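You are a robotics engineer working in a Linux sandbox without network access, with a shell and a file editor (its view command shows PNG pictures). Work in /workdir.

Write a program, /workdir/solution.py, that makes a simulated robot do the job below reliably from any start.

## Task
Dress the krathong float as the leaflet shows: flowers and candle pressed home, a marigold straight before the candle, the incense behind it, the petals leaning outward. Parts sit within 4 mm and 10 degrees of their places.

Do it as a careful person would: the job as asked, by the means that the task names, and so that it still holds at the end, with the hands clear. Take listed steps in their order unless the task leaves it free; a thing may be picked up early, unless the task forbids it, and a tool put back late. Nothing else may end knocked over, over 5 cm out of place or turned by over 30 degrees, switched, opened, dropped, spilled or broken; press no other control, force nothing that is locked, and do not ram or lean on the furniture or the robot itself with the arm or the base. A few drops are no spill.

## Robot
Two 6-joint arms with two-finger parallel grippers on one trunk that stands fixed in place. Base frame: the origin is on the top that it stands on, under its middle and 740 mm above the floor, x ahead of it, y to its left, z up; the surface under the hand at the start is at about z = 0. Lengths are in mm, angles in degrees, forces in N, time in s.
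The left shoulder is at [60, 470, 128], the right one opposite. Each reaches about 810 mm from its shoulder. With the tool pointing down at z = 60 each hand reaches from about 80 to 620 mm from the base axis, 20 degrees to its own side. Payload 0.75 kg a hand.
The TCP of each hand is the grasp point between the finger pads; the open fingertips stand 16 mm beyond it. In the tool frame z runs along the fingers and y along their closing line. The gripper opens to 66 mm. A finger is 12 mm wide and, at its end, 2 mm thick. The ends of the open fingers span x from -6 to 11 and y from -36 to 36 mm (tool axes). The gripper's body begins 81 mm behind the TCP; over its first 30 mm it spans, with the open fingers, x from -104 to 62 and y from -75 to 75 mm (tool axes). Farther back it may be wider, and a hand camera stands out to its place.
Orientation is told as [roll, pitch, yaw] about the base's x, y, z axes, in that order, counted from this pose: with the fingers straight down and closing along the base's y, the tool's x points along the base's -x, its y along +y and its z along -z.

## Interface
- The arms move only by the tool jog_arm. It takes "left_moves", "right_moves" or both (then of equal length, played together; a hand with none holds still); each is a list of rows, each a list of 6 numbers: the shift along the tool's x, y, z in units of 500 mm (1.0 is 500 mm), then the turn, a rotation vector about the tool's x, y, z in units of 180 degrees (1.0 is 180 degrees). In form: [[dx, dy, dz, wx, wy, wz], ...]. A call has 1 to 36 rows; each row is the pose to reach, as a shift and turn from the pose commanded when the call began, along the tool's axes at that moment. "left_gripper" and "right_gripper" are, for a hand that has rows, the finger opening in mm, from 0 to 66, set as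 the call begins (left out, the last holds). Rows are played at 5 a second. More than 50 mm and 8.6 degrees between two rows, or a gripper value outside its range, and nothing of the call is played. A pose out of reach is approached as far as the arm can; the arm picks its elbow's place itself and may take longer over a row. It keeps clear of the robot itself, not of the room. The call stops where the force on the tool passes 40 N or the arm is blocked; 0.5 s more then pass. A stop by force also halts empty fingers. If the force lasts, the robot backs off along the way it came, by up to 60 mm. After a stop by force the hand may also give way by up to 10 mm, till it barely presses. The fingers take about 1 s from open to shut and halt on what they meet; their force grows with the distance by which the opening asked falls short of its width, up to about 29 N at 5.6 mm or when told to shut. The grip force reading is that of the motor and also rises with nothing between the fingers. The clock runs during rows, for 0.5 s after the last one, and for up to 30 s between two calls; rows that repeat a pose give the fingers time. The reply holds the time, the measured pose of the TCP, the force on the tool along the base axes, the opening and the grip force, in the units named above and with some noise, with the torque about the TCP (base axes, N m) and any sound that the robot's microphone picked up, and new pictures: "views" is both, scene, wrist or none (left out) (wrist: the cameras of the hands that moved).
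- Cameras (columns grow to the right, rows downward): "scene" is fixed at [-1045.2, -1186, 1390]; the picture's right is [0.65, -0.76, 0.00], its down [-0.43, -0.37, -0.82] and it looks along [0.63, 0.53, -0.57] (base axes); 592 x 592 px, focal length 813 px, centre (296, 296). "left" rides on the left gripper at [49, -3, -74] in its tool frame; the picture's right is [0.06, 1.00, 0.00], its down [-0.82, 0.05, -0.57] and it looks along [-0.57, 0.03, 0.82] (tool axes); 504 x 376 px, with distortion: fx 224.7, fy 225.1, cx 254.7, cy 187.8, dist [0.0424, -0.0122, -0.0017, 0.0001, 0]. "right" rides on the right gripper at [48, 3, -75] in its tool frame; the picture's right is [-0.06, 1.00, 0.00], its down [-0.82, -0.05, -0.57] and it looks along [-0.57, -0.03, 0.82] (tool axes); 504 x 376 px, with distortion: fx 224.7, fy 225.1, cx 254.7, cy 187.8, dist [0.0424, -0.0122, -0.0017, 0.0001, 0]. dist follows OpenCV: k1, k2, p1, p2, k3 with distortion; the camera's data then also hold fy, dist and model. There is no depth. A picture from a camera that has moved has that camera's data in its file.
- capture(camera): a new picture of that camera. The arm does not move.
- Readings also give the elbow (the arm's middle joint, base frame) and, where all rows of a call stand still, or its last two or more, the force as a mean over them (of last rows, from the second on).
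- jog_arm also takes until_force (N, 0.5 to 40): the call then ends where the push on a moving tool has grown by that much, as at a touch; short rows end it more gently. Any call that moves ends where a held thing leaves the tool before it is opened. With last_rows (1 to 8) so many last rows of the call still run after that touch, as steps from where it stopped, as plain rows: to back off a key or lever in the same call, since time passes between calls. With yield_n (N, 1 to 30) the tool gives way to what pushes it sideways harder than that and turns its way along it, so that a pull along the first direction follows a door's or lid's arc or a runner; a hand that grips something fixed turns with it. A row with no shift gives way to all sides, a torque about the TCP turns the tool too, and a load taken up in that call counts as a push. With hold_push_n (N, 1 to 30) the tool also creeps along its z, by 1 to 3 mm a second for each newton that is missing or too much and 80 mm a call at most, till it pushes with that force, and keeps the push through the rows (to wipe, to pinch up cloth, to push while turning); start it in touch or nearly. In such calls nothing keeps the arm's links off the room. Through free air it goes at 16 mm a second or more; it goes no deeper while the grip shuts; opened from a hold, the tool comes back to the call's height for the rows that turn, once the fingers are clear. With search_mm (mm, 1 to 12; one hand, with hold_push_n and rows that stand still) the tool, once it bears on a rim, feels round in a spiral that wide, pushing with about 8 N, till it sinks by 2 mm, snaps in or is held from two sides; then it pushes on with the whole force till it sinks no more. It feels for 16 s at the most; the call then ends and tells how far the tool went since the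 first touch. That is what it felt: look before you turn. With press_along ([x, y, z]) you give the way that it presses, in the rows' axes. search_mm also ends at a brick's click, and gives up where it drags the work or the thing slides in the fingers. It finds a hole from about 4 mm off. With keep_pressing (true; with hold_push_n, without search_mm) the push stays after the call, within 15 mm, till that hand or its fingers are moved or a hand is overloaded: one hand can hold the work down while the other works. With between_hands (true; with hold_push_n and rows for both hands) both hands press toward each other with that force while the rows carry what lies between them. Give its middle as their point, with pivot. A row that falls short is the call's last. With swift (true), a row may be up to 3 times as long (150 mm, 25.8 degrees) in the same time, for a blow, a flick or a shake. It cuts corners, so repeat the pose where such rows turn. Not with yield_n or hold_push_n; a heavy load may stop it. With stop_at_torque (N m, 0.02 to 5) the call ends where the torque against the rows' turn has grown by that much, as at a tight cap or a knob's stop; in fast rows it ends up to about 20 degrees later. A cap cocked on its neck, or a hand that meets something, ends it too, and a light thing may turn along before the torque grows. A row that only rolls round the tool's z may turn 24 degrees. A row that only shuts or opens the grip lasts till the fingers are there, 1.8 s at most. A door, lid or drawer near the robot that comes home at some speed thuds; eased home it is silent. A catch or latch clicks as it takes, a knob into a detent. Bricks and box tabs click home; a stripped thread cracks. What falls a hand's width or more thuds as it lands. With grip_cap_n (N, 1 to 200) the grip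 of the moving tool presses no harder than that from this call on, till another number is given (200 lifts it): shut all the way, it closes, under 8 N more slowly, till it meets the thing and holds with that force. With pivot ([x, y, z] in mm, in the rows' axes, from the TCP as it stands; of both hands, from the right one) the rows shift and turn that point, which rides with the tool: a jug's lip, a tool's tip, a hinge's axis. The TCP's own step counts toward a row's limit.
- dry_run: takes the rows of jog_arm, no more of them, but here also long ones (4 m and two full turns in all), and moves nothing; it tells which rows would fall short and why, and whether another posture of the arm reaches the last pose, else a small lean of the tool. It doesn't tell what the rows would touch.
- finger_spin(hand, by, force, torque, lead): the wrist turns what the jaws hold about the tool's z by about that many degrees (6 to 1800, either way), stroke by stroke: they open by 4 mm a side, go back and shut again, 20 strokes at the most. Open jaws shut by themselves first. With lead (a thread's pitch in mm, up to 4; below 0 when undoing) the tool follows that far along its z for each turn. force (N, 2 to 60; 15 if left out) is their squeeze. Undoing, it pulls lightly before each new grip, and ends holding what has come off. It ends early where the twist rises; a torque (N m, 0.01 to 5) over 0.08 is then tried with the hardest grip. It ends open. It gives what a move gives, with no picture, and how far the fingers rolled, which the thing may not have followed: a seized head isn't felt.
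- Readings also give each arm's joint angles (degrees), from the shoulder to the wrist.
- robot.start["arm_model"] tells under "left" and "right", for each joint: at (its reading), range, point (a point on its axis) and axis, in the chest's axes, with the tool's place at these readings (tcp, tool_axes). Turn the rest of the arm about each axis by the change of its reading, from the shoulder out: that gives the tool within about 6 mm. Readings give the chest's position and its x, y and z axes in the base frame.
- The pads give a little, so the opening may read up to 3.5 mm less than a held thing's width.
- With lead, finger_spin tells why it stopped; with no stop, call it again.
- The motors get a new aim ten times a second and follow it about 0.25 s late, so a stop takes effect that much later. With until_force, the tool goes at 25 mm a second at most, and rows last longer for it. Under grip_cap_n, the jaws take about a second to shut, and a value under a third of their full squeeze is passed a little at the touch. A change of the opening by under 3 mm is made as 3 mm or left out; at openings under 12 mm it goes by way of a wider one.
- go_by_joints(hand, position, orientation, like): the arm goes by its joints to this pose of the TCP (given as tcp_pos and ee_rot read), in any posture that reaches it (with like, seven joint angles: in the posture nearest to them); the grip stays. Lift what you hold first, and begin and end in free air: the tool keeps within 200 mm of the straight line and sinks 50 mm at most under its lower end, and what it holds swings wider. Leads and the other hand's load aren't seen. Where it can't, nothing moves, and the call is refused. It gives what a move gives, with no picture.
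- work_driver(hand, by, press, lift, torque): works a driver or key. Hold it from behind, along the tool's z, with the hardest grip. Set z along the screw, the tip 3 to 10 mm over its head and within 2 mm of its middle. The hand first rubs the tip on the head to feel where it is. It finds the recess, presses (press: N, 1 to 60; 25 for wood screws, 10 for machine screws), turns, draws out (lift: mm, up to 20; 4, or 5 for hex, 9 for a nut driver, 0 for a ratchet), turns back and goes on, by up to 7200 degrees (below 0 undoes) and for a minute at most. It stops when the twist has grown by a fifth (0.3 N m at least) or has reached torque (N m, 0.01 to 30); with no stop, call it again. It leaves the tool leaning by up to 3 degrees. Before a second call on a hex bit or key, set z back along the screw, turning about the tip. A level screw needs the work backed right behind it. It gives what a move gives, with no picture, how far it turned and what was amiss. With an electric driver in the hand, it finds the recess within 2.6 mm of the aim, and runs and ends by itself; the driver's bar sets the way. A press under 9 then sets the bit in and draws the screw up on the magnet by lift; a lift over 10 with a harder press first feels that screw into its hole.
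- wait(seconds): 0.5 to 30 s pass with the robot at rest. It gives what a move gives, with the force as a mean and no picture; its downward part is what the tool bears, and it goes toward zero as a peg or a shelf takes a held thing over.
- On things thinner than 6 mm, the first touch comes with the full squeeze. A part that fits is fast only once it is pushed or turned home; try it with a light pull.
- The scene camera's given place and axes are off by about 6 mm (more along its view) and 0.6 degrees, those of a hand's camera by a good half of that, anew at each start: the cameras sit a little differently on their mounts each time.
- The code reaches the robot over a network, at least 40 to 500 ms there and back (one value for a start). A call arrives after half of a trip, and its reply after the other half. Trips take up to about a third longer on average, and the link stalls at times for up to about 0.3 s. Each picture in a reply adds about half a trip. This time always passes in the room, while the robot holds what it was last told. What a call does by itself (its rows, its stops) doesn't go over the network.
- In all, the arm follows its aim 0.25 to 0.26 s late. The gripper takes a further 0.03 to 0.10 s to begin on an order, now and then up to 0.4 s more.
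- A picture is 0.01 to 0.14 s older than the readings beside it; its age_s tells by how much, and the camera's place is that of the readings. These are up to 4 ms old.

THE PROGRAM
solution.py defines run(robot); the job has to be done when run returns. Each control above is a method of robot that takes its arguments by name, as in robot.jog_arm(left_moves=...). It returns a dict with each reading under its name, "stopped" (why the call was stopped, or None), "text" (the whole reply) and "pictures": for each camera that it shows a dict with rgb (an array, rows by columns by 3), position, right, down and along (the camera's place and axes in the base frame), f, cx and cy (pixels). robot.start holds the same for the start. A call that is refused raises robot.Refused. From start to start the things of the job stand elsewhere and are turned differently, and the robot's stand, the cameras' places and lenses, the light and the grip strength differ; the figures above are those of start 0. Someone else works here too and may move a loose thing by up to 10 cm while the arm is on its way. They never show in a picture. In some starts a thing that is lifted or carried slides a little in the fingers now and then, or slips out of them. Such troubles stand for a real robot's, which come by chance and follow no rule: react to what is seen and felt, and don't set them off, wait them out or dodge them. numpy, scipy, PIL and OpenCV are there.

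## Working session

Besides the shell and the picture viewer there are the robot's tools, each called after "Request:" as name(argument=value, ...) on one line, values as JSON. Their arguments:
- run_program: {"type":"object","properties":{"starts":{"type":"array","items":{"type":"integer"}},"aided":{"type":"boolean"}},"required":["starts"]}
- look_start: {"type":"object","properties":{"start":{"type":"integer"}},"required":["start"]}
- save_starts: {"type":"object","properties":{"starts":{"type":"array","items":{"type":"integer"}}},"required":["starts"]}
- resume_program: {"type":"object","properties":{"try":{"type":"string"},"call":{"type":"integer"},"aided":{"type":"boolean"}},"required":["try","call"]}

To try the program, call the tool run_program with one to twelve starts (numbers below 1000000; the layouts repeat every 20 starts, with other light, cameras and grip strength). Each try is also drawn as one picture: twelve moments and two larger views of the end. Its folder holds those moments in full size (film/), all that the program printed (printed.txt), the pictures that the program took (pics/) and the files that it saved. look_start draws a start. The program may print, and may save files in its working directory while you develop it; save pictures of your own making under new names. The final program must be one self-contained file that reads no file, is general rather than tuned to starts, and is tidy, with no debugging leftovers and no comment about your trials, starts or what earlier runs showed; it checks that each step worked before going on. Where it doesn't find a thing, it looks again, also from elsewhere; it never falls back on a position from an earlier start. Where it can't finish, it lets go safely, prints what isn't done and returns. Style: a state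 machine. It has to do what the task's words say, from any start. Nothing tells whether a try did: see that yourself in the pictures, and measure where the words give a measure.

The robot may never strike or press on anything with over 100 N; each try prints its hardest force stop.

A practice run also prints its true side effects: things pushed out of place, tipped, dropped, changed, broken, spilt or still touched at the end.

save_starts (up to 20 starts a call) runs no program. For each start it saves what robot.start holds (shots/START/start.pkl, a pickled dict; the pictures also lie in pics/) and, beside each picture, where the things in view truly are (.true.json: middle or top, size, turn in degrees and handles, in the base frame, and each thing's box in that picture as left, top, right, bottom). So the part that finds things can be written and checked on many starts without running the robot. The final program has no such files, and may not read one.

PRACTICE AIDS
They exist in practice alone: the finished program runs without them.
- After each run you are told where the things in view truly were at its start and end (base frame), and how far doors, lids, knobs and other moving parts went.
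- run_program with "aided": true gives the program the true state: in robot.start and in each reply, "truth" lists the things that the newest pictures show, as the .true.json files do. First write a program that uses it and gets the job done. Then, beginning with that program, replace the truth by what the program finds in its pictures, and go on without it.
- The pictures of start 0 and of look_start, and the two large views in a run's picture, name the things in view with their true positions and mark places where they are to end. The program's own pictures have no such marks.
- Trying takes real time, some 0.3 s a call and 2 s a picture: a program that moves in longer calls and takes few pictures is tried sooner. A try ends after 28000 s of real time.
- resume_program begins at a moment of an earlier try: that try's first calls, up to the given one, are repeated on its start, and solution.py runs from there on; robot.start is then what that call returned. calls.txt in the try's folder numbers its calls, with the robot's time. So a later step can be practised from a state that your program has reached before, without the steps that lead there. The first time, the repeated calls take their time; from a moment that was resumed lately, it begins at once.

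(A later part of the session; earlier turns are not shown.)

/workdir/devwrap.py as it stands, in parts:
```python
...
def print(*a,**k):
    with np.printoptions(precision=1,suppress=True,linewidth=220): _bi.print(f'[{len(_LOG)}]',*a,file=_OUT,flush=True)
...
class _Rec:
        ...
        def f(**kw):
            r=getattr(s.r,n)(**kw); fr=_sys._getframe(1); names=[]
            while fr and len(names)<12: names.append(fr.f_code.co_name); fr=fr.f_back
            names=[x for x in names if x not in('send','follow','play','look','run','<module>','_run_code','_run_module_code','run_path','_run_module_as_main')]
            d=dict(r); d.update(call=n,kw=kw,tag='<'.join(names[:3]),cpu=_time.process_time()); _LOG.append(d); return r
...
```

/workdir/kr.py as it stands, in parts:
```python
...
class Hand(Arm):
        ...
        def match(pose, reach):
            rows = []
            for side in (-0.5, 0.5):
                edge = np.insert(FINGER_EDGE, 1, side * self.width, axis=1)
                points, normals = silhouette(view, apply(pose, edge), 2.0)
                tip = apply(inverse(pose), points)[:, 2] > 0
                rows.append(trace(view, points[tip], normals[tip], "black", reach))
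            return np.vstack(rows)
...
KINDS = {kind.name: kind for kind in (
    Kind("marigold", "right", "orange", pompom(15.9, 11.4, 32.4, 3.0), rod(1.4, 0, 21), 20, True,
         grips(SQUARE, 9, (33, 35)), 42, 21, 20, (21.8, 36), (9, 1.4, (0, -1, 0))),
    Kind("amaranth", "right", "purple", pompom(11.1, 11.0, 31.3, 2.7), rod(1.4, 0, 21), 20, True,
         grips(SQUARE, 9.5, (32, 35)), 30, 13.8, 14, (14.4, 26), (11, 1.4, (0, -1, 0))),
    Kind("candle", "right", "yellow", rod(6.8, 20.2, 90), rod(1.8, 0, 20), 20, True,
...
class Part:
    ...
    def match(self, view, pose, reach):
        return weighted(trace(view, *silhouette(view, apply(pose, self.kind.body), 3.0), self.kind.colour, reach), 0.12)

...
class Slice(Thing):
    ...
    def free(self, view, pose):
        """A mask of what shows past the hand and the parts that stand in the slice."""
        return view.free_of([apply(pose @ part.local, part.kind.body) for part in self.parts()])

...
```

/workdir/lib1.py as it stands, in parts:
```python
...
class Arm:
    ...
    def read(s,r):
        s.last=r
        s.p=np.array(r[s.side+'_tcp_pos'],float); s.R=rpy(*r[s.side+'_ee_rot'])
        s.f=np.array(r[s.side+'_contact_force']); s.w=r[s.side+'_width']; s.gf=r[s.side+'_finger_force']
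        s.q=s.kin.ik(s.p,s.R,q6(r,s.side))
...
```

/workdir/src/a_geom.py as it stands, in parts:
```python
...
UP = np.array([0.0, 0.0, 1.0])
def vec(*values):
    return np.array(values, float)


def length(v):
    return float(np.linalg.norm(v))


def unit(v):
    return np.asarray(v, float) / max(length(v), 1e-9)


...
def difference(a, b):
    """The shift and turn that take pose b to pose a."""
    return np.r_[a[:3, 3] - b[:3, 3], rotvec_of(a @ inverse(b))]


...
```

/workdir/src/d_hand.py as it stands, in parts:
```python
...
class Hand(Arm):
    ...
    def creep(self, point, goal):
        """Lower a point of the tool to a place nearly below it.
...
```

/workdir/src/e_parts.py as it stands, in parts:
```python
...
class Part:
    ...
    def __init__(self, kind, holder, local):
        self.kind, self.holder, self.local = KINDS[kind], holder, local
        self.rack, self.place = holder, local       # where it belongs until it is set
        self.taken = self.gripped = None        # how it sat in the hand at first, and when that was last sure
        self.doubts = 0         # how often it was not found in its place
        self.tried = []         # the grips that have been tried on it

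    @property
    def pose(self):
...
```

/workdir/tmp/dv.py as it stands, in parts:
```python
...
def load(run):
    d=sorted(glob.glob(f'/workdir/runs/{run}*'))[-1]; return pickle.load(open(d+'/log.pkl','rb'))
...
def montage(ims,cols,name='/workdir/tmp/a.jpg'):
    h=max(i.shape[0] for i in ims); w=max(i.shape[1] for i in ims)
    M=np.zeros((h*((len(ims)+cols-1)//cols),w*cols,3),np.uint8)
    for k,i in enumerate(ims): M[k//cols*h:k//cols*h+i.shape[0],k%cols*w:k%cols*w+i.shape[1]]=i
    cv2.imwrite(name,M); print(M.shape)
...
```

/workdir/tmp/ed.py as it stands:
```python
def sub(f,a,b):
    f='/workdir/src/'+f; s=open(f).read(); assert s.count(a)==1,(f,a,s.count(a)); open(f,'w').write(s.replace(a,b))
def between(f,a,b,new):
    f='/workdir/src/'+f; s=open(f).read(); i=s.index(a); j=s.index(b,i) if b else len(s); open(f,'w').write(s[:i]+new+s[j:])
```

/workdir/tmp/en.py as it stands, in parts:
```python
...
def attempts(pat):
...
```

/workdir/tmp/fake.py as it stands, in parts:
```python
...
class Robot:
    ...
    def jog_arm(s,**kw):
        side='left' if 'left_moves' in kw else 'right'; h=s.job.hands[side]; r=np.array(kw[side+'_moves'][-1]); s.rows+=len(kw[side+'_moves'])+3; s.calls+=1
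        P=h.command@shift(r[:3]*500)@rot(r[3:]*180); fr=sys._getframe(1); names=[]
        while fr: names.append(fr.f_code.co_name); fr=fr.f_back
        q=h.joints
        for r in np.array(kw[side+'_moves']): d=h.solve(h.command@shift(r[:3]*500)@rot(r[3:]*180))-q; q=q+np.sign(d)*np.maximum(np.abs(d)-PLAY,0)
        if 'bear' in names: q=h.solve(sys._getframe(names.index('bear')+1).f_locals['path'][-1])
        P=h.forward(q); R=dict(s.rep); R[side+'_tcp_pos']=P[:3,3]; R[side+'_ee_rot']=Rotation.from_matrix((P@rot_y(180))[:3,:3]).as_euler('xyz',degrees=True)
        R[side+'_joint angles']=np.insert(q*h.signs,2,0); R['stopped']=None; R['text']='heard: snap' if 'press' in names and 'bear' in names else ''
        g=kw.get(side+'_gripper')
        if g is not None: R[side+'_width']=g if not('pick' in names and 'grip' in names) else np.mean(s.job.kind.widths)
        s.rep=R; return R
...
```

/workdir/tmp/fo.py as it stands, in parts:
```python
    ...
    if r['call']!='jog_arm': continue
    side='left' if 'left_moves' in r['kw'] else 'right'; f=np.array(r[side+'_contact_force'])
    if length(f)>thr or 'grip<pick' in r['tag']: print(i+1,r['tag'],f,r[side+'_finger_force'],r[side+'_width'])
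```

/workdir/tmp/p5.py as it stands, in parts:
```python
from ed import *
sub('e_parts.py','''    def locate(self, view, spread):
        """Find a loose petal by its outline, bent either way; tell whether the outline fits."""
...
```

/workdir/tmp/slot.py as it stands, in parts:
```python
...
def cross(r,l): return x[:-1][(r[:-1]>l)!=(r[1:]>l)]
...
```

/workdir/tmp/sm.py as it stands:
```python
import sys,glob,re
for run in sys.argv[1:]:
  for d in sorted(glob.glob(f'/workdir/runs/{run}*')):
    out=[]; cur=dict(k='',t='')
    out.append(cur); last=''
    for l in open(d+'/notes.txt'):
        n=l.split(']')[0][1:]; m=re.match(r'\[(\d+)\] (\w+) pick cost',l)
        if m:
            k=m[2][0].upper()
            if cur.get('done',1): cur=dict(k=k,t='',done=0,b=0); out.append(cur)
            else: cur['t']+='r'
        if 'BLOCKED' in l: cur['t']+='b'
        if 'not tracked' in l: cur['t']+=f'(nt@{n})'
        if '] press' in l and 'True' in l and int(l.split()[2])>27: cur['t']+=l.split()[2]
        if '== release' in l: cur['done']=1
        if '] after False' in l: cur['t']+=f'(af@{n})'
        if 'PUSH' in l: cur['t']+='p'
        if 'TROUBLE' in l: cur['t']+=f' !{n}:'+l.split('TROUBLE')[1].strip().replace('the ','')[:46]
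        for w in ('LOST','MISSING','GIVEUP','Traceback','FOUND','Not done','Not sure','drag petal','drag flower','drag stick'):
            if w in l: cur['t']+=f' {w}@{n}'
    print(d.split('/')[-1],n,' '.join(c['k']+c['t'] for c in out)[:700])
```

```bash
cd /workdir; cat tmp/ov.py | head -40
```

```text
# ov.py RUN cols scale crop|- idx...   (call numbers as in notes) overlays slice seats + held part
from dv import *
L=load(sys.argv[1]); cols=int(sys.argv[2]); sc=float(sys.argv[3]); crop=None if sys.argv[4]=='-' else [int(x) for x in sys.argv[4].split(',')]; ims=[]
for a in sys.argv[5:]:
    plain=a.endswith('p'); n=max(k+1 for k in range(int(a.rstrip('p'))) if 'view' in L[k]); r=L[n-1]; v=getview(r); P=[]
    if not plain:
        S=r['things'][0]
        if S is not None:
            P+=[(v.project(apply(S@s.pose,np.zeros((1,3)))),(0,0,255)) for s in Slice().seats]+[(v.project(apply(S,ring(86.5,36,90))),(0,0,255))]
        for R,F in zip(make_racks(),r['things'][1:]):
            if F is not None and apply(inverse(v.pose@shift(0,0,10)),apply(F,box(*R.half,0,26)))[:,2].min()>0: P.append((v.project(R.outline(v,F)[0]),(255,0,255)))
        if 'part' in r:
            F=v.pose@inverse(r['mount'])@r['part'][1]; P+=[(v.project(silhouette(v,apply(F,KINDS[r['part'][0]].body),6)[0]),(255,255,0)),(v.project(F[:3,3]),(255,0,0))]
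    im=show(v,P,sc,crop=crop); cv2.putText(im,str(n),(4,16),0,.55,(0,255,0),1); ims.append(im)
montage(ims,cols)
```

```bash
cd /workdir/runs && awk -F'[][]' '$2>=528 && $2<=536 || $2>=553 && $2<=557 || $2>=568 && $2<=572 || $2>=580 && $2<=584 || $2>=592 && $2<=596|| $2>=616 && $2<=626' 051_start123/notes.txt | grep -vE "agree|slice" | cut -c1-140; cd ../tmp; python ov.py 051_start123 3 1.6 130,90,400,330 383 528 567 590 616 626
```

```text
[528] in hand [-0.3 -0.5  0.   0.8 -0.9 -0. ] slide 0.0 56 60 False
[528] off [-2.7 -2.   3.5] turn [-1.7  2.  -0. ]
[528] == enter
[529] creep [ 0.7 -0.3 -0.9] left over [-0.3 -0.   0.8]
[529] probe [ 0.3  0.  -4.3] [-2.  -4.5  0. ]
[529] entered [ 0.3  0.  -4.3] [-2.  -4.5  0. ]
[529] == sink
[530] sunk -4.4 [-0.8 -0.9  4.7] 4.1
[531] sunk -4.6 [0.8 0.1 8.6] 4.1
[531] == back_off
[531] BLOCKED
[531] swing -1.05
[534] off [-0.8  3.  31.7] turn [-1.6  2.6 -0.6]
[534] == align
[536] in hand [ 1.4 -0.3  0.2 -0.  -4.9 -0. ] slide 0.0 46 52 [-0.1  0.1]
[536] off [-6.9  3.5 16.5] turn [2.3 4.4 0.1]
[553] creep [ 0.9 -0.3 -0.3] left over [-1.6 -1.2  0.7]
[553] probe [ 1.3  1.6 -4.2] [-2.  -4.9  1.6]
[553] entered [ 1.3  1.6 -4.2] [-2.  -4.9  1.6]
[553] == sink
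[554] sunk -4.14 [-0.6 -2.1  4.9] 4.1
[555] sunk -4.3 [-2.2 -4.2  8.6] 4.1
[555] == back_off
[555] BLOCKED
[555] swing -13.87
[568] creep [ 1.  -0.6 -0.1] left over [-1.3  0.   0.6]
[568] probe [ 1.1 -0.9 -4.1] [-2.1 -5.7  1.2]
[568] entered [ 1.1 -0.9 -4.1] [-2.1 -5.7  1.2]
[568] == sink
[569] sunk -4.22 [1.9 1.4 8.2] 4.1
[569] == back_off
[569] BLOCKED
[569] swing -12.85
[580] probe [ 0.8  0.1 -4.5] [-2.2 -2.8  1. ]
[580] entered [ 0.8  0.1 -4.5] [-2.2 -2.8  1. ]
[580] == sink
[581] sunk -4.86 [-0.1 -0.8  4.5] 3.3
[582] sunk -5.01 [ 2.3  3.7 12.3] 3.7
[582] == back_off
[582] BLOCKED
[592] probe [-0.2  0.6 -4.9] [-3.3 -5.7  0.8]
[592] entered [-0.2  0.6 -4.9] [-3.3 -5.7  0.8]
[592] == sink
[593] sunk -4.94 [0.7 1.9 5.5] 3.3
[594] sunk -4.92 [ 0.6 -0.1  8.3] 3.7
[594] == back_off
[594] BLOCKED
[594] swing -4.09
[616] in hand [-0.6  0.1  0.1  0.1  0.  -0. ] slide 0.0 61 67 [-0.  0.]
[616] off [-1.6 -1.   2.8] turn [-1.   1.1  0.3]
[616] == enter
[617] creep [ 0.7 -0.2 -0.6] left over [-0.2  0.3  0.1]
[617] probe [ 0.2 -0.3 -3.6] [-3.9 -5.7  0.6]
[617] entered [ 0.2 -0.3 -3.6] [-3.9 -5.7  0.6]
[617] == sink
[618] sunk -7.14 [-0.5  1.   2.5] 4.1
[619] sunk -12.52 [-1.9 -2.1  2. ] 4.1
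[620] sunk -21.82 [0.1 1.6 3.2] 4.1
[620] == press
[621] press 7 [  0.9  -0.8 -20.2  -0.8  -1.4   1.7] [ 0.1  3.8 12.5] False -23.9
[621] == release
[623] == inspect
[625] after True 0.62
[625] == choose
(768, 1296, 3)
```

View /workdir/tmp/a.jpg

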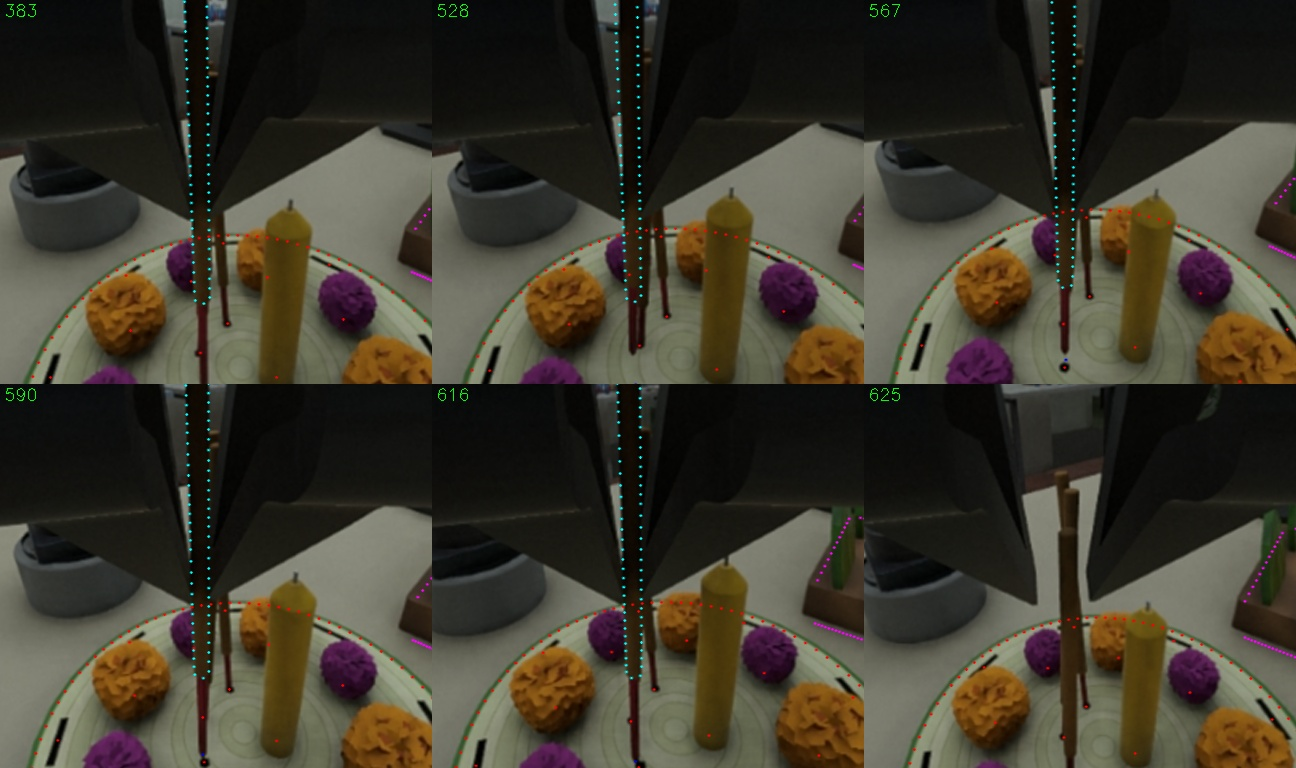

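```bash
cd /workdir/tmp && python sm.py 037 038 043 051 > /tmp/all.txt; python - <<'E'
import re,collections
c=collections.defaultdict(collections.Counter)
for l in open('/tmp/all.txt'):
    for t in l.split()[2:]:
        m=re.match(r'^([MACIP])((b|r|p|\d|\(.*?\))*)$',t)
        if m: c[m[1]][re.sub(r'\(.*?\)','',m[2]).count('b')]+=1
for k,v in c.items(): print(k,sorted(v.items()))
E
grep -h "slipped out" ../runs/0[2-5]*/notes.txt | sed 's/^\[[0-9]*\]//' | sort | uniq -c; grep -l "slipped out" ../runs/0[2-5]*/notes.txt; grep -c . /tmp/all.txt; grep -E "LOST|MISSING|!" /tmp/all.txt | cut -c1-330
```

```text
M [(0, 150), (1, 15), (2, 3)]
A [(0, 149), (1, 12), (2, 5), (3, 1), (4, 1)]
C [(0, 31), (1, 7), (2, 3), (4, 1)]
I [(0, 79), (1, 28), (2, 7), (3, 2), (4, 1), (7, 1), (9, 1), (18, 1), (19, 1), (20, 1), (23, 1)]
P [(0, 296), (1, 12), (2, 2), (3, 2), (7, 2)]
42
038_start60 567  M M M M A A Ab A C I LOST@305 Ibbbbbbbbbbbbbbbbbbbbbbb GIVEUP@562 LOST@565 Not done@567 Not done@567
038_start69 1151  M M M M A Ab A A C I Ib Ibbbbbbbbbbbbbbbbbb !546:slice is not where it was Falseb P P P P P P Pbbbbbbb LOST@816 FOUND@831 Pbbbbbbb LOST@974 FOUND@989bbbbbbb LOST@1089 FOUND@1107 !1109:a petal is nowhere to be seen False FOUND@1129 !1131:a petal is nowhere to be seen False FOUND@1149 !1151:a petal is nowhere to 
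038_start70 562  M M M M A A A A C Ibb I I P P P P P P !491:there is no clear way for left hand Falser P P
043_start76 555  Mbb M M M A Ab A Abb C Ibbbbbbbbbbbbbbbbbbbb GIVEUP@550 LOST@553 Not done@555 Not done@555
043_start80 637  Mb M31 M M35 A A A A C I Ib I FOUND@382 !393:left arm stopped: stopped in row 6 (left hand) LOST@396 FOUND@410 P P P P P P P
```

```bash
cd /workdir/tmp && cat tipz.py; python tipz.py 051_start123 6 28 378 380 383 388 390 393 400 403 412 415 423 426 436 449 473 488 500 511
```

```text
# tipz.py RUN cols idx... : zoom on the held part's point
from dv import *
L=load(sys.argv[1]); ims=[]; R=int(sys.argv[3]) ; sc=int(240/R/2)
for a in sys.argv[4:]:
    n=max(k+1 for k in range(int(a)) if 'view' in L[k]); r=L[n-1]; v=getview(r)
    F=v.pose@inverse(r['mount'])@r['part'][1]; c=v.project(F[:3,3]); x,y=(v.size-1-c).astype(int)
    im=show(v,[(c,(255,0,0))],sc,crop=(x-R,y-R,x+R,y+R)); cv2.putText(im,f"{n} {r['part'][0][:4]}",(4,14),0,.45,(0,0,255),1); ims.append(im)
montage(ims,int(sys.argv[2]))
(672, 1344, 3)
```

View /workdir/tmp/a.jpg

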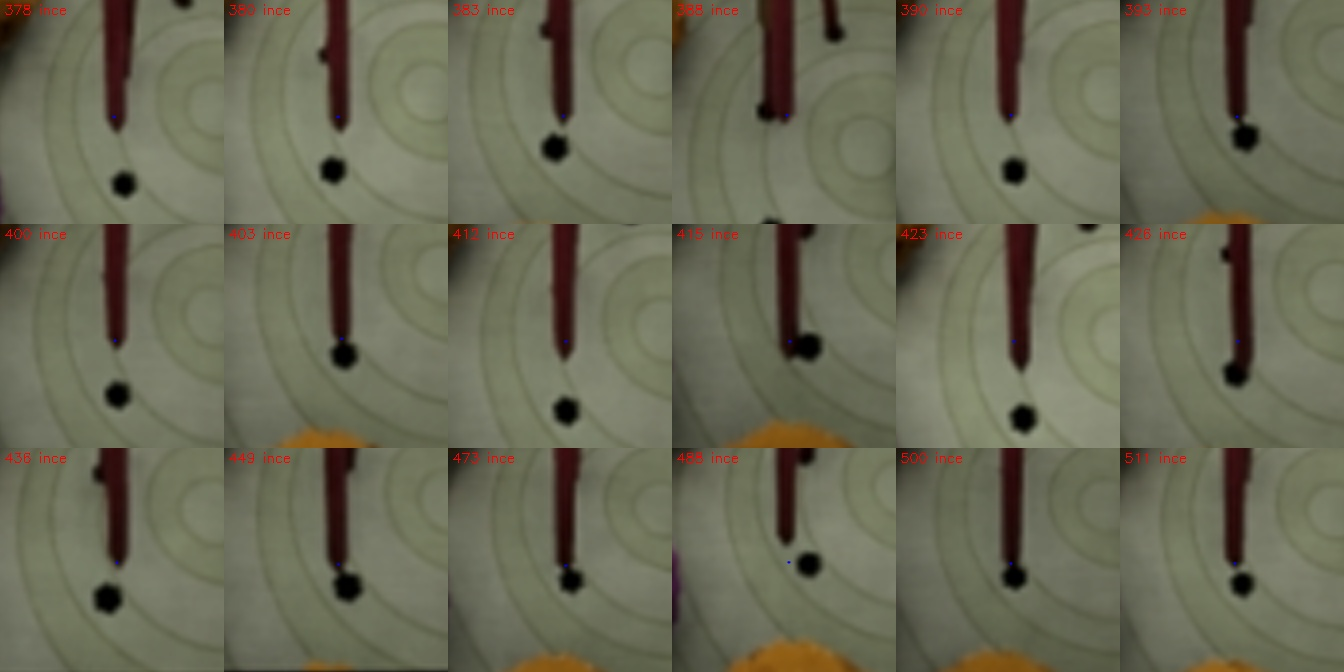

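```bash
cd /workdir/tmp && cat cmds.py; python cmds.py 051_start123 right 379 407; cat en.py
```

```text
from dv import *
class RB: pass
def series(run,side):
    L=load(run); d=sorted(glob.glob(f'/workdir/runs/{run}*'))[-1]; rb=RB(); rb.start=pickle.load(open(d+'/start.pkl','rb')); a=Arm(rb,side); out=[]
    for i,r in enumerate(L):
        if side+'_moves' not in r['kw']: continue
        q0=a.solve(a.read); c0=a.solve(a.command); rows=np.array(r['kw'][side+'_moves'])
        C=[a.command@shift(x[:3]*500)@rot(x[3:]*180) for x in rows]; a.take(r); a.command=a.read.copy() if r['stopped'] else C[-1]
        out.append(dict(i=i+1,tag=r['tag'],q0=q0,c0=c0,c=np.array([a.solve(x) for x in C]),q=a.solve(a.read),F=a.force,read=a.read))
    return out
if __name__=='__main__':
    np.set_printoptions(precision=2,suppress=True,linewidth=220,sign=' ',floatmode='fixed')
    for e in series(sys.argv[1],sys.argv[2]):
        if int(sys.argv[3])<=e['i']<=int(sys.argv[4]): print(e['i'],e['tag'][:11].ljust(11),'aim',e['c'][-1]-e['c0'],'got',e['q']-e['q0'],'lag',e['c'][-1]-e['q'])
379 go<align    aim [-0.54  0.55  1.12  1.10 -1.41 -0.96] got [-0.30  0.56  1.10  1.15 -1.43 -1.26] lag [-0.32  0.06  0.44  0.86  0.22 -0.24]
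381 creep<align aim [ 0.22  0.90 -0.45  0.50  0.06  0.35] got [ 0.03  1.15 -0.11  0.51  0.42  0.16] lag [-0.13 -0.19  0.11  0.85 -0.15 -0.05]
382 creep<align aim [-0.00  0.40  0.00  0.21 -0.44 -0.00] got [-0.02  0.11 -0.03  0.15 -0.71  0.01] lag [-0.11  0.09  0.13  0.91  0.13 -0.06]
384 creep<enter aim [ 0.00  1.22 -0.00 -0.02 -0.45  0.00] got [-0.06  1.18 -0.26  0.44 -0.23 -0.04] lag [-0.05  0.14  0.40  0.45 -0.09 -0.02]
385 lean_on<ent aim [ 0.00  0.29  0.00  0.00 -0.00  0.00] got [ 0.04 -0.01  0.00  0.02 -0.26  0.12] lag [-0.09  0.43  0.39  0.43  0.17 -0.14]
386 bear<relax< aim [-0.29 -0.77 -0.84  0.39  0.32  0.06] got [-0.08  0.20 -0.34  0.07  0.46 -0.02] lag [-0.30 -0.54 -0.11  0.74  0.03 -0.06]
387 go<back_off aim [-0.08 -1.35 -4.61 -0.09  4.55  2.69] got [ 0.02 -0.35 -4.50 -0.03  4.43  2.57] lag [-0.40 -1.54 -0.21  0.68  0.15  0.07]
389 go<align    aim [ 0.45 -2.25  6.23 -0.69 -4.17 -3.55] got [-0.03 -2.20  5.13 -0.70 -3.61 -2.94] lag [ 0.08 -1.59  0.89  0.69 -0.41 -0.54]
391 creep<align aim [-0.22  2.39 -0.45  0.52 -0.31  0.35] got [-0.06  0.61  0.30  0.35 -0.69 -0.09] lag [-0.09  0.18  0.14  0.85 -0.03 -0.10]
392 creep<align aim [ 0.00  0.77 -0.00  0.39  0.02  0.00] got [ 0.06  0.91  0.04  0.33 -0.03  0.06] lag [-0.14  0.04  0.10  0.91  0.01 -0.16]
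394 creep<enter aim [ 0.00  0.75  0.00 -0.17 -0.72  0.00] got [-0.05  0.53 -0.04  0.16 -0.79 -0.13] lag [-0.09  0.27  0.14  0.59  0.08 -0.03]
395 lean_on<ent aim [ 0.00  0.29 -0.00  0.00  0.00  0.00] got [-0.03  0.01  0.02  0.11 -0.05  0.03] lag [-0.07  0.55  0.12  0.48  0.14 -0.06]
396 bear<relax< aim [-0.38 -1.02 -0.40  0.19  0.34 -0.13] got [-0.15  0.06 -0.28 -0.03  0.31 -0.11] lag [-0.29 -0.54 -0.01  0.70  0.16 -0.09]
397 go<back_off aim [-0.15 -1.52 -4.55 -0.21  4.41  2.63] got [-0.15 -0.64 -4.19 -0.06  4.33  2.33] lag [-0.29 -1.42 -0.36  0.56  0.25  0.21]
399 go<align    aim [ 0.83 -1.89  5.89 -0.77 -4.27 -3.05] got [ 0.31 -1.68  4.71 -0.61 -3.75 -2.35] lag [ 0.22 -1.63  0.81  0.40 -0.27 -0.48]
401 creep<align aim [-0.22  2.36 -0.45  0.55 -0.17  0.35] got [-0.02  0.67  0.37  0.24 -0.48 -0.20] lag [ 0.02  0.06 -0.01  0.72  0.03  0.07]
402 creep<align aim [ 0.00  0.56  0.00  0.52 -0.15  0.00] got [-0.01  0.74 -0.08  0.33 -0.10  0.05] lag [ 0.04 -0.12  0.07  0.91 -0.02  0.02]
404 creep<enter aim [ 0.00  0.83  0.00 -0.23 -0.30  0.00] got [ 0.02  0.70 -0.32  0.03 -0.23  0.00] lag [ 0.02  0.01  0.39  0.65 -0.10  0.02]
405 lean_on<ent aim [ 0.00  0.29  0.00  0.00 -0.00  0.00] got [ 0.00  0.05 -0.06  0.11 -0.04  0.07] lag [ 0.02  0.24  0.45  0.54 -0.06 -0.06]
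406 lean_on<ent aim [ 0.00  0.29 -0.00  0.00  0.00  0.00] got [-0.00 -0.02  0.12  0.21 -0.12 -0.00] lag [ 0.02  0.55  0.34  0.33  0.06 -0.05]
407 bear<relax< aim [-0.40 -1.00 -0.58  0.25  0.38 -0.09] got [-0.01  0.10 -0.24 -0.13  0.27 -0.01] lag [-0.37 -0.56 -0.00  0.70  0.17 -0.13]
from dv import *
import re
def attempts(pat):
  out=[]
  for d in sorted(glob.glob(f'/workdir/runs/{pat}*')):
    L=pickle.load(open(d+'/log.pkl','rb')); N=open(d+'/notes.txt').read().split('\n'); left=None
    for k,l in enumerate(N):
        m=re.match(r'\[(\d+)\] entered \[(.*?)\] \[(.*?)\]',l)
        if not m: continue
        i=int(m[1]); off=np.array(m[2].split(),float); r=[x for x in L[:i] if 'part' in x][-1]; ok='sink' in N[k+1]
        S=r['things'][0]@Slice().seats[r['seat']].pose; kind=r['part'][0]; yaw=heading(r['view'][:3,2]) 
        o=rot_z(-yaw)[:3,:3]@off
        if kind=='petal': o=np.r_[off@S[:3,1]*np.sign(S[:3,1]@r['view'][:3,2]),off@S[:3,0],off[2]]
        F=r['view']@inverse(r['mount'])@r['part'][1]
        out.append((d[-10:],i,kind,ok,o,float(m[3].split()[2]),wrap(heading(F[:,0])-heading(S[:,0]))))
  return out
if __name__=='__main__':
    A=[a for p in sys.argv[1:] for a in attempts(p)]; ims=[]
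    for kind in KINDS:
        im=np.full((320,320,3),255,np.uint8); f=lambda o:(int(160+o[1]*30),int(160-o[0]*30))
        for r in (1,2,3,4): cv2.circle(im,(160,160),30*r,(210,210,210))
        for a in A:
            if a[2]==kind: cv2.circle(im,f(a[4]),3,(0,160,0) if a[3] else (0,0,255) if a[4][2]>-.8 else (255,0,0),-1)
        n=[a[3] for a in A if a[2]==kind]; cv2.putText(im,f'{kind} {sum(n)}/{len(n)}',(4,14),0,.5,(0,0,0)); ims.append(im)
    montage(ims,5)
```

```bash
cd /workdir/tmp && python en.py 051 043 037 && python - <<'E'
from en import *
A=[a for p in ('051','043','037','038') for a in attempts(p)]
for kind in KINDS:
    H=np.array([a[4] for a in A if a[2]==kind and a[3]]); M=np.array([a[4] for a in A if a[2]==kind and not a[3]])
    print(kind,len(H),'hit',np.median(H,0).round(2),H.std(0).round(2),len(M),'miss',np.median(M,0).round(2),M.std(0).round(2))
E
```

```text
(320, 1600, 3)
marigold 168 hit [ 0.1 -0.  -4.8] [0.7 0.8 1.3] 21 miss [ 0.4 -2.2 -0.4] [1.2 1.8 0.8]
amaranth 168 hit [-0.  -0.2 -5.1] [0.7 0.7 1.2] 29 miss [ 1.  -0.9 -0.1] [1.1 2.1 0.8]
candle 42 hit [-0.3 -0.1 -5.1] [0.8 0.8 1.4] 17 miss [ 1.3 -1.1  0.6] [1.  1.4 0.8]
incense 154 hit [ 0.1  0.  -5. ] [0.9 1.1 1.2] 116 miss [ 0.9 -0.5 -0.9] [1.5 1.8 1. ]
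petal 322 hit [-0.  -0.1 -5. ] [0.7 0.7 1.1] 40 miss [ 0.6 -0.9  0.5] [1.2 1.6 1.3]
```

View /workdir/tmp/a.jpg

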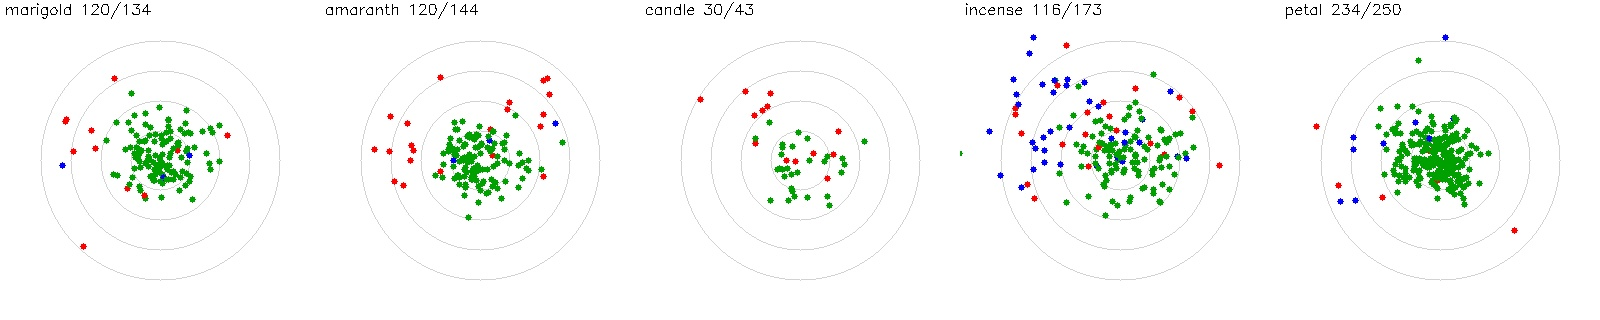

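```bash
cd /workdir/tmp && cat > rad.py <<'E'
from dv import *
import re
rows=[];free=[]
for pat in sys.argv[1:]:
  for d in sorted(glob.glob(f'/workdir/runs/{pat}*')):
    L=pickle.load(open(d+'/log.pkl','rb')); N=open(d+'/notes.txt').read().split('\n'); st=None; cre=[]; off=None
    for k,l in enumerate(N):
        m=re.match(r'\[(\d+)\] == (\w+)',l)
        if m:
            st=m[2]
            if st=='align': cre=[]
            continue
        m=re.match(r'\[(\d+)\] off \[(.*?)\]',l)
        if m: off=np.array(m[2].split(),float)
        m=re.match(r'\[(\d+)\] creep \[(.*?)\] left over \[(.*?)\]',l)
        if m and st in('align','enter'):
            i=int(m[1]); r=L[i-1]; side='left' if 'left_moves' in r['kw'] else 'right'
            sh=vec(60,470 if side=='left' else -470,0); tcp=vec(*r[side+'_tcp_pos']); u=unit((tcp-sh)*vec(1,1,0)); t=np.cross(UP,u)
            R=np.array([u,t,UP]); kind=[x for x in L[:i] if 'part' in x][-1]['part'][0]
            e=-R@np.array(m[3].split(),float); cre.append(e)
            if st=='align': free.append((kind,len(cre),e,length((tcp-sh)[:2]),float(m[2].split()[0])))
        m=re.match(r'\[(\d+)\] entered \[(.*?)\]',l)
        if m: rows.append((kind,'sink' in N[k+1],cre[-1],R@np.array(m[2].split(),float),R@off,length((tcp-sh)[:2])))
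np.set_printoptions(precision=2,suppress=True)
for kind in KINDS:
    for n in (1,2):
        E=np.array([f[2] for f in free if f[0]==kind and f[1]==n]); print(kind,'free creep',n,len(E),E.mean(0),E.std(0),'slope r/z',np.polyfit(E[:,2],E[:,0],1))
    for ok in (True,False):
        E=np.array([r[2] for r in rows if r[0]==kind and r[1]==ok]); O=np.array([r[4] for r in rows if r[0]==kind and r[1]==ok]); print('   ',ok,len(E),'after creep',np.median(E,0),E.std(0),'before',np.median(O,0),O.std(0))
ims=[]
for kind in KINDS:
    im=np.full((320,320,3),255,np.uint8); f=lambda o:(int(160-o[1]*30),int(160-o[0]*30))
    for r in (1,2,3,4): cv2.circle(im,(160,160),30*r,(210,210,210))
    for a in rows:
        if a[0]==kind: cv2.circle(im,f(a[2]),2,(0,160,0) if a[1] else (0,0,255),-1)
    cv2.putText(im,kind+' up=outward',(4,14),0,.5,(0,0,0)); ims.append(im)
montage(ims,5)
E
python rad.py 051 043 037
```

```text
marigold free creep 1 134 [ 0.32 -0.06  0.53] [1.05 0.83 1.34] slope r/z [0.33 0.14]
marigold free creep 2 132 [0.05 0.01 0.07] [0.94 0.56 1.41] slope r/z [0.53 0.01]
    True 120 after creep [0.24 0.1  0.5 ] [0.96 0.62 1.42] before [-0.16 -0.15  4.3 ] [1.07 0.71 1.38]
    False 14 after creep [ 2.15 -0.63  3.35] [1.46 0.84 0.97] before [ 0.59 -0.13  5.2 ] [1.21 0.79 1.65]
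amaranth free creep 1 144 [0.29 0.09 0.18] [0.95 0.94 1.72] slope r/z [0.26 0.25]
amaranth free creep 2 138 [0.14 0.04 0.22] [0.99 0.64 1.61] slope r/z [0.5  0.03]
    True 120 after creep [ 0.17 -0.05  0.65] [0.93 0.63 1.44] before [ 0.12 -0.01  4.6 ] [1.14 0.65 1.7 ]
    False 24 after creep [ 2.04 -0.1   3.45] [0.9  0.81 0.78] before [-0.12 -0.19  4.35] [1.06 0.87 1.37]
candle free creep 1 43 [0.8  0.01 0.8 ] [0.85 0.94 1.59] slope r/z [0.25 0.61]
candle free creep 2 43 [0.02 0.06 0.22] [0.97 0.61 1.34] slope r/z [ 0.53 -0.1 ]
    True 30 after creep [-0.13  0.08 -0.05] [0.91 0.71 1.68] before [0.05 0.1  4.65] [0.92 0.76 1.28]
    False 13 after creep [ 1.   -0.02  4.2 ] [0.95 0.79 0.83] before [-0.32  0.49  3.7 ] [1.77 0.98 1.51]
incense free creep 1 173 [0.47 0.05 0.81] [1.22 1.13 1.65] slope r/z [0.44 0.11]
incense free creep 2 169 [-0.13 -0.01 -0.1 ] [1.2  0.67 1.57] slope r/z [ 0.62 -0.07]
    True 116 after creep [0.04 0.06 0.7 ] [1.1  0.74 1.41] before [-0.08  0.07  4.3 ] [1.45 1.   1.6 ]
    False 57 after creep [1.36 0.06 2.6 ] [1.24 0.86 0.7 ] before [ 0.07 -0.31  4.3 ] [1.56 1.31 1.74]
petal free creep 1 250 [ 0.42 -0.09  0.32] [1.11 0.74 1.41] slope r/z [0.46 0.27]
petal free creep 2 241 [ 0.06 -0.07  0.05] [1.07 0.52 1.22] slope r/z [0.64 0.03]
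    True 234 after creep [ 0.2  -0.03  0.3 ] [0.94 0.47 1.27] before [0.06 0.01 4.4 ] [1.15 0.65 1.26]
    False 16 after creep [ 1.82 -0.38  2.7 ] [1.15 0.65 1.76] before [-0.22 -0.07  4.6 ] [1.14 0.79 1.25]
(320, 1600, 3)
```

View /workdir/tmp/a.jpg

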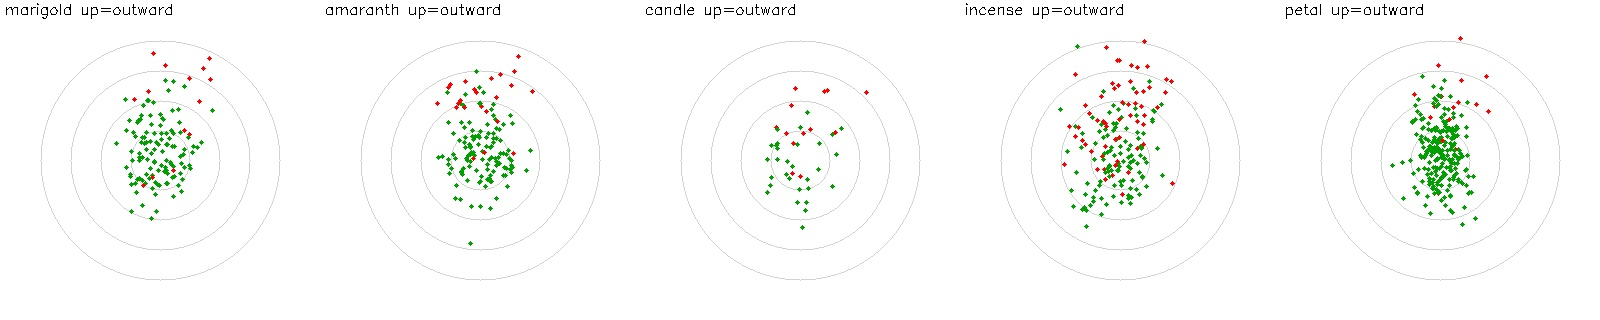

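```bash
cd /workdir && grep -n -A24 "def creep" src/d_hand.py; grep -n -A14 "def enter" src/h_job.py;  grep -n -A24 "def back_off" src/h_job.py; grep -n -A18 "def plan_place" src/g_plan.py
```

```text
59:    def creep(self, point, goal):
60-        """Lower a point of the tool to a place nearly below it.
61-
62-        Only the shoulder and the wrist move, since the other joints stick too much for small steps.
63-        The shoulder's motion shakes the wrist free, so that it trails its aim by its sag alone.
64-        """
65-        q, aim, lags = self.solve(self.read), self.solve(self.command), self.lags
66-
67-        def miss(change):
68-            pose = self.forward(q + vec(0, change[0], 0, change[1], change[2], 0))
69-            return (apply(self.true(pose), point) - goal) * vec(1, 1, 0.2)
70-        drop, roll, pitch = least_squares(miss, vec(0.1, 0, 0), bounds=([0, -5, -4], [5, 5, 4])).x
71-        if lags:
72-            lags = lags + [aim - q]
73-            aim[3:5] = (q + np.mean(lags, axis=0))[3:5]
74-        else:
75-            aim += (vec(0, 1, 0, 0, 0, 0) - self.load) * PLAY
76-        steps = int(drop / 0.4) + 2
77-        self.play([aim + vec(0, drop * k / steps, 0, roll, pitch, 0) for k in range(steps + 1)])
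78-        self.load, self.lags = vec(0, 1, 0, 0, 0, 0), lags or [self.solve(self.command) - self.solve(self.read)]
79-        note('creep', vec(drop, roll, pitch), 'left over', goal - apply(self.pose, point))
80-
81-    def holds(self):
82-        return self.part is not None and self.width > self.part.kind.widths[0]
83-
426:    def enter(self):
427-        """Put the point into the mouth, so lightly that a miss does no harm; after misses, aim around it."""
428-        hand, point = self.hand, self.hand.part.local[:3, 3]
429-        aim = self.mouth() + apply(rot_z(137 * self.misses), vec(AIM_OFF[self.misses % len(AIM_OFF)], 0, 0))
430-        hand.creep(point, aim - 3.5 * UP)
431-        for count in range(4):
432-            note('probe', self.offset(), hand.force)
433-            if self.offset()[2] < -3.5 or count and hand.force[2] > 4:
434-                break
435-            hand.lean_on(2.5)
436-        note('entered', self.offset(), hand.force)
437-        return self.sink if self.offset()[2] < -2.8 else self.back_off
438-
439-    def back_off(self):
440-        """Lift a part that does not go in. A point that stands on the slice tells how far it reaches."""
439:    def back_off(self):
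440-        """Lift a part that does not go in. A point that stands on the slice tells how far it reaches."""
441-        hand, part = self.hand, self.hand.part
442-        note('BLOCKED')
443-        height = self.offset()[2]
444-        part.bumped((np.clip(height, -1.5, 0.5) - height) * (height > -5))
445-        if self.kind.name == "incense" and height > -5:
446-            self.swing_back()
447-        hand.relax()
448-        hand.go(raised(hand.pose, 26 - min(height, 0)), 6, touching=True)
449-        self.misses += 1
450-        if self.misses == 7 and self.kind.name == "petal":
451-            return self.lay_down
452-        if self.misses % 6 == 0:
453-            self.find(self.slice)
454-        if self.misses % 3 == 0:
455-            return self.carry
456-        if self.kind.pin:
457-            self.sight()
458-        return self.align
459-
460-    def sink(self):
461-        """Lower the part to the bottom of its seat; the hand has to follow its aim."""
462-        hand, kind = self.hand, self.kind
463-        self.line = hand.read
174:    def plan_place(self, hand, part, local, seats):
175-        """The cost, the seat and the part's pose in the slice that suit a part held like this."""
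176-        kind, obstacles, options = part.kind, self.obstacles([part]), []
177-        for rank, seat in enumerate(seats):
178-            for yaw in [0] if kind.name == "petal" else range(0, 360, 8):
179-                home = seat.home @ rot_z(yaw)
180-                pose = self.slice.pose @ home @ inverse(local)
181-                cost = obstacles.cost(hand, [pose, raised(pose, kind.depth + 30)], kind.opening)
182-                cost += 2 * obstacles.hidden((raised(pose, kind.depth + 3) @ hand.mount)[:3, 3],
183-                                             (self.slice.pose @ seat.pose)[:3, 3])
184-                options.append((cost + 1.5 * rank, seat, home))
185-            if min(option[0] for option in options) < 1.5 * (rank + 1):
186-                break
187-        return min(options, key=lambda option: option[0])
188-
189-    def plan_pick(self, hand, parts):
190-        """The cost, the part and the tool's pose on it that are easiest both to take and to set."""
191-        options, placing, seats = [], {}, self.open_seats(hand, parts[0].kind)
192-        for part in parts:
```

```bash
cd /workdir/tmp && python - <<'E'
from ed import *
sub('d_hand.py','''    def creep(self, point, goal):
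        """Lower a point of the tool to a place nearly below it.
''','''    def creep(self, point, goal, beyond=0.0):
        """Lower a point of the tool to a place nearly below it, or through that place and beyond.
''')
sub('d_hand.py','''bounds=([0, -5, -4], [5, 5, 4])).x
''','''bounds=([0, -5, -4], [5, 5, 4])).x
        drop += np.degrees(beyond / length((goal - self.shoulder)[:2]))
''')
sub('d_hand.py',"'left over', goal - apply","'left over', goal - beyond * UP - apply")
sub('h_job.py',"hand.creep(point, aim - 3.5 * UP)","hand.creep(point, aim, 3.5)")
sub('h_job.py',"""        self.misses += 1
        if self.misses == 7 and""","""        self.misses += 1
        part.missed.append(self.home)
        if self.misses == 7 and""")
sub('g_plan.py',"""                options.append((cost + 1.5 * rank, seat, home))
""","""                cost += 0.3 * sum(length(difference(home, other)) < 19 for other in part.missed)
                options.append((cost + 1.5 * rank, seat, home))
""")
sub('e_parts.py',"""        self.tried = []         # the grips that have been tried on it
""","""        self.tried = []         # the grips that have been tried on it
        self.missed = []        # the poses in the slice for which it did not go in
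""")
E
cd .. && python build.py dev && cd tmp && timeout 500 python fake.py 3 2>&1 | tail -1
```

```text
3 [('sl', 0.4)] pick [0.6, 1.9, 0.0, 0.0, 0.6] place [0.3, 2.0, 0.0, 0.0, 0.6] 15s sim746 pics132 []
```

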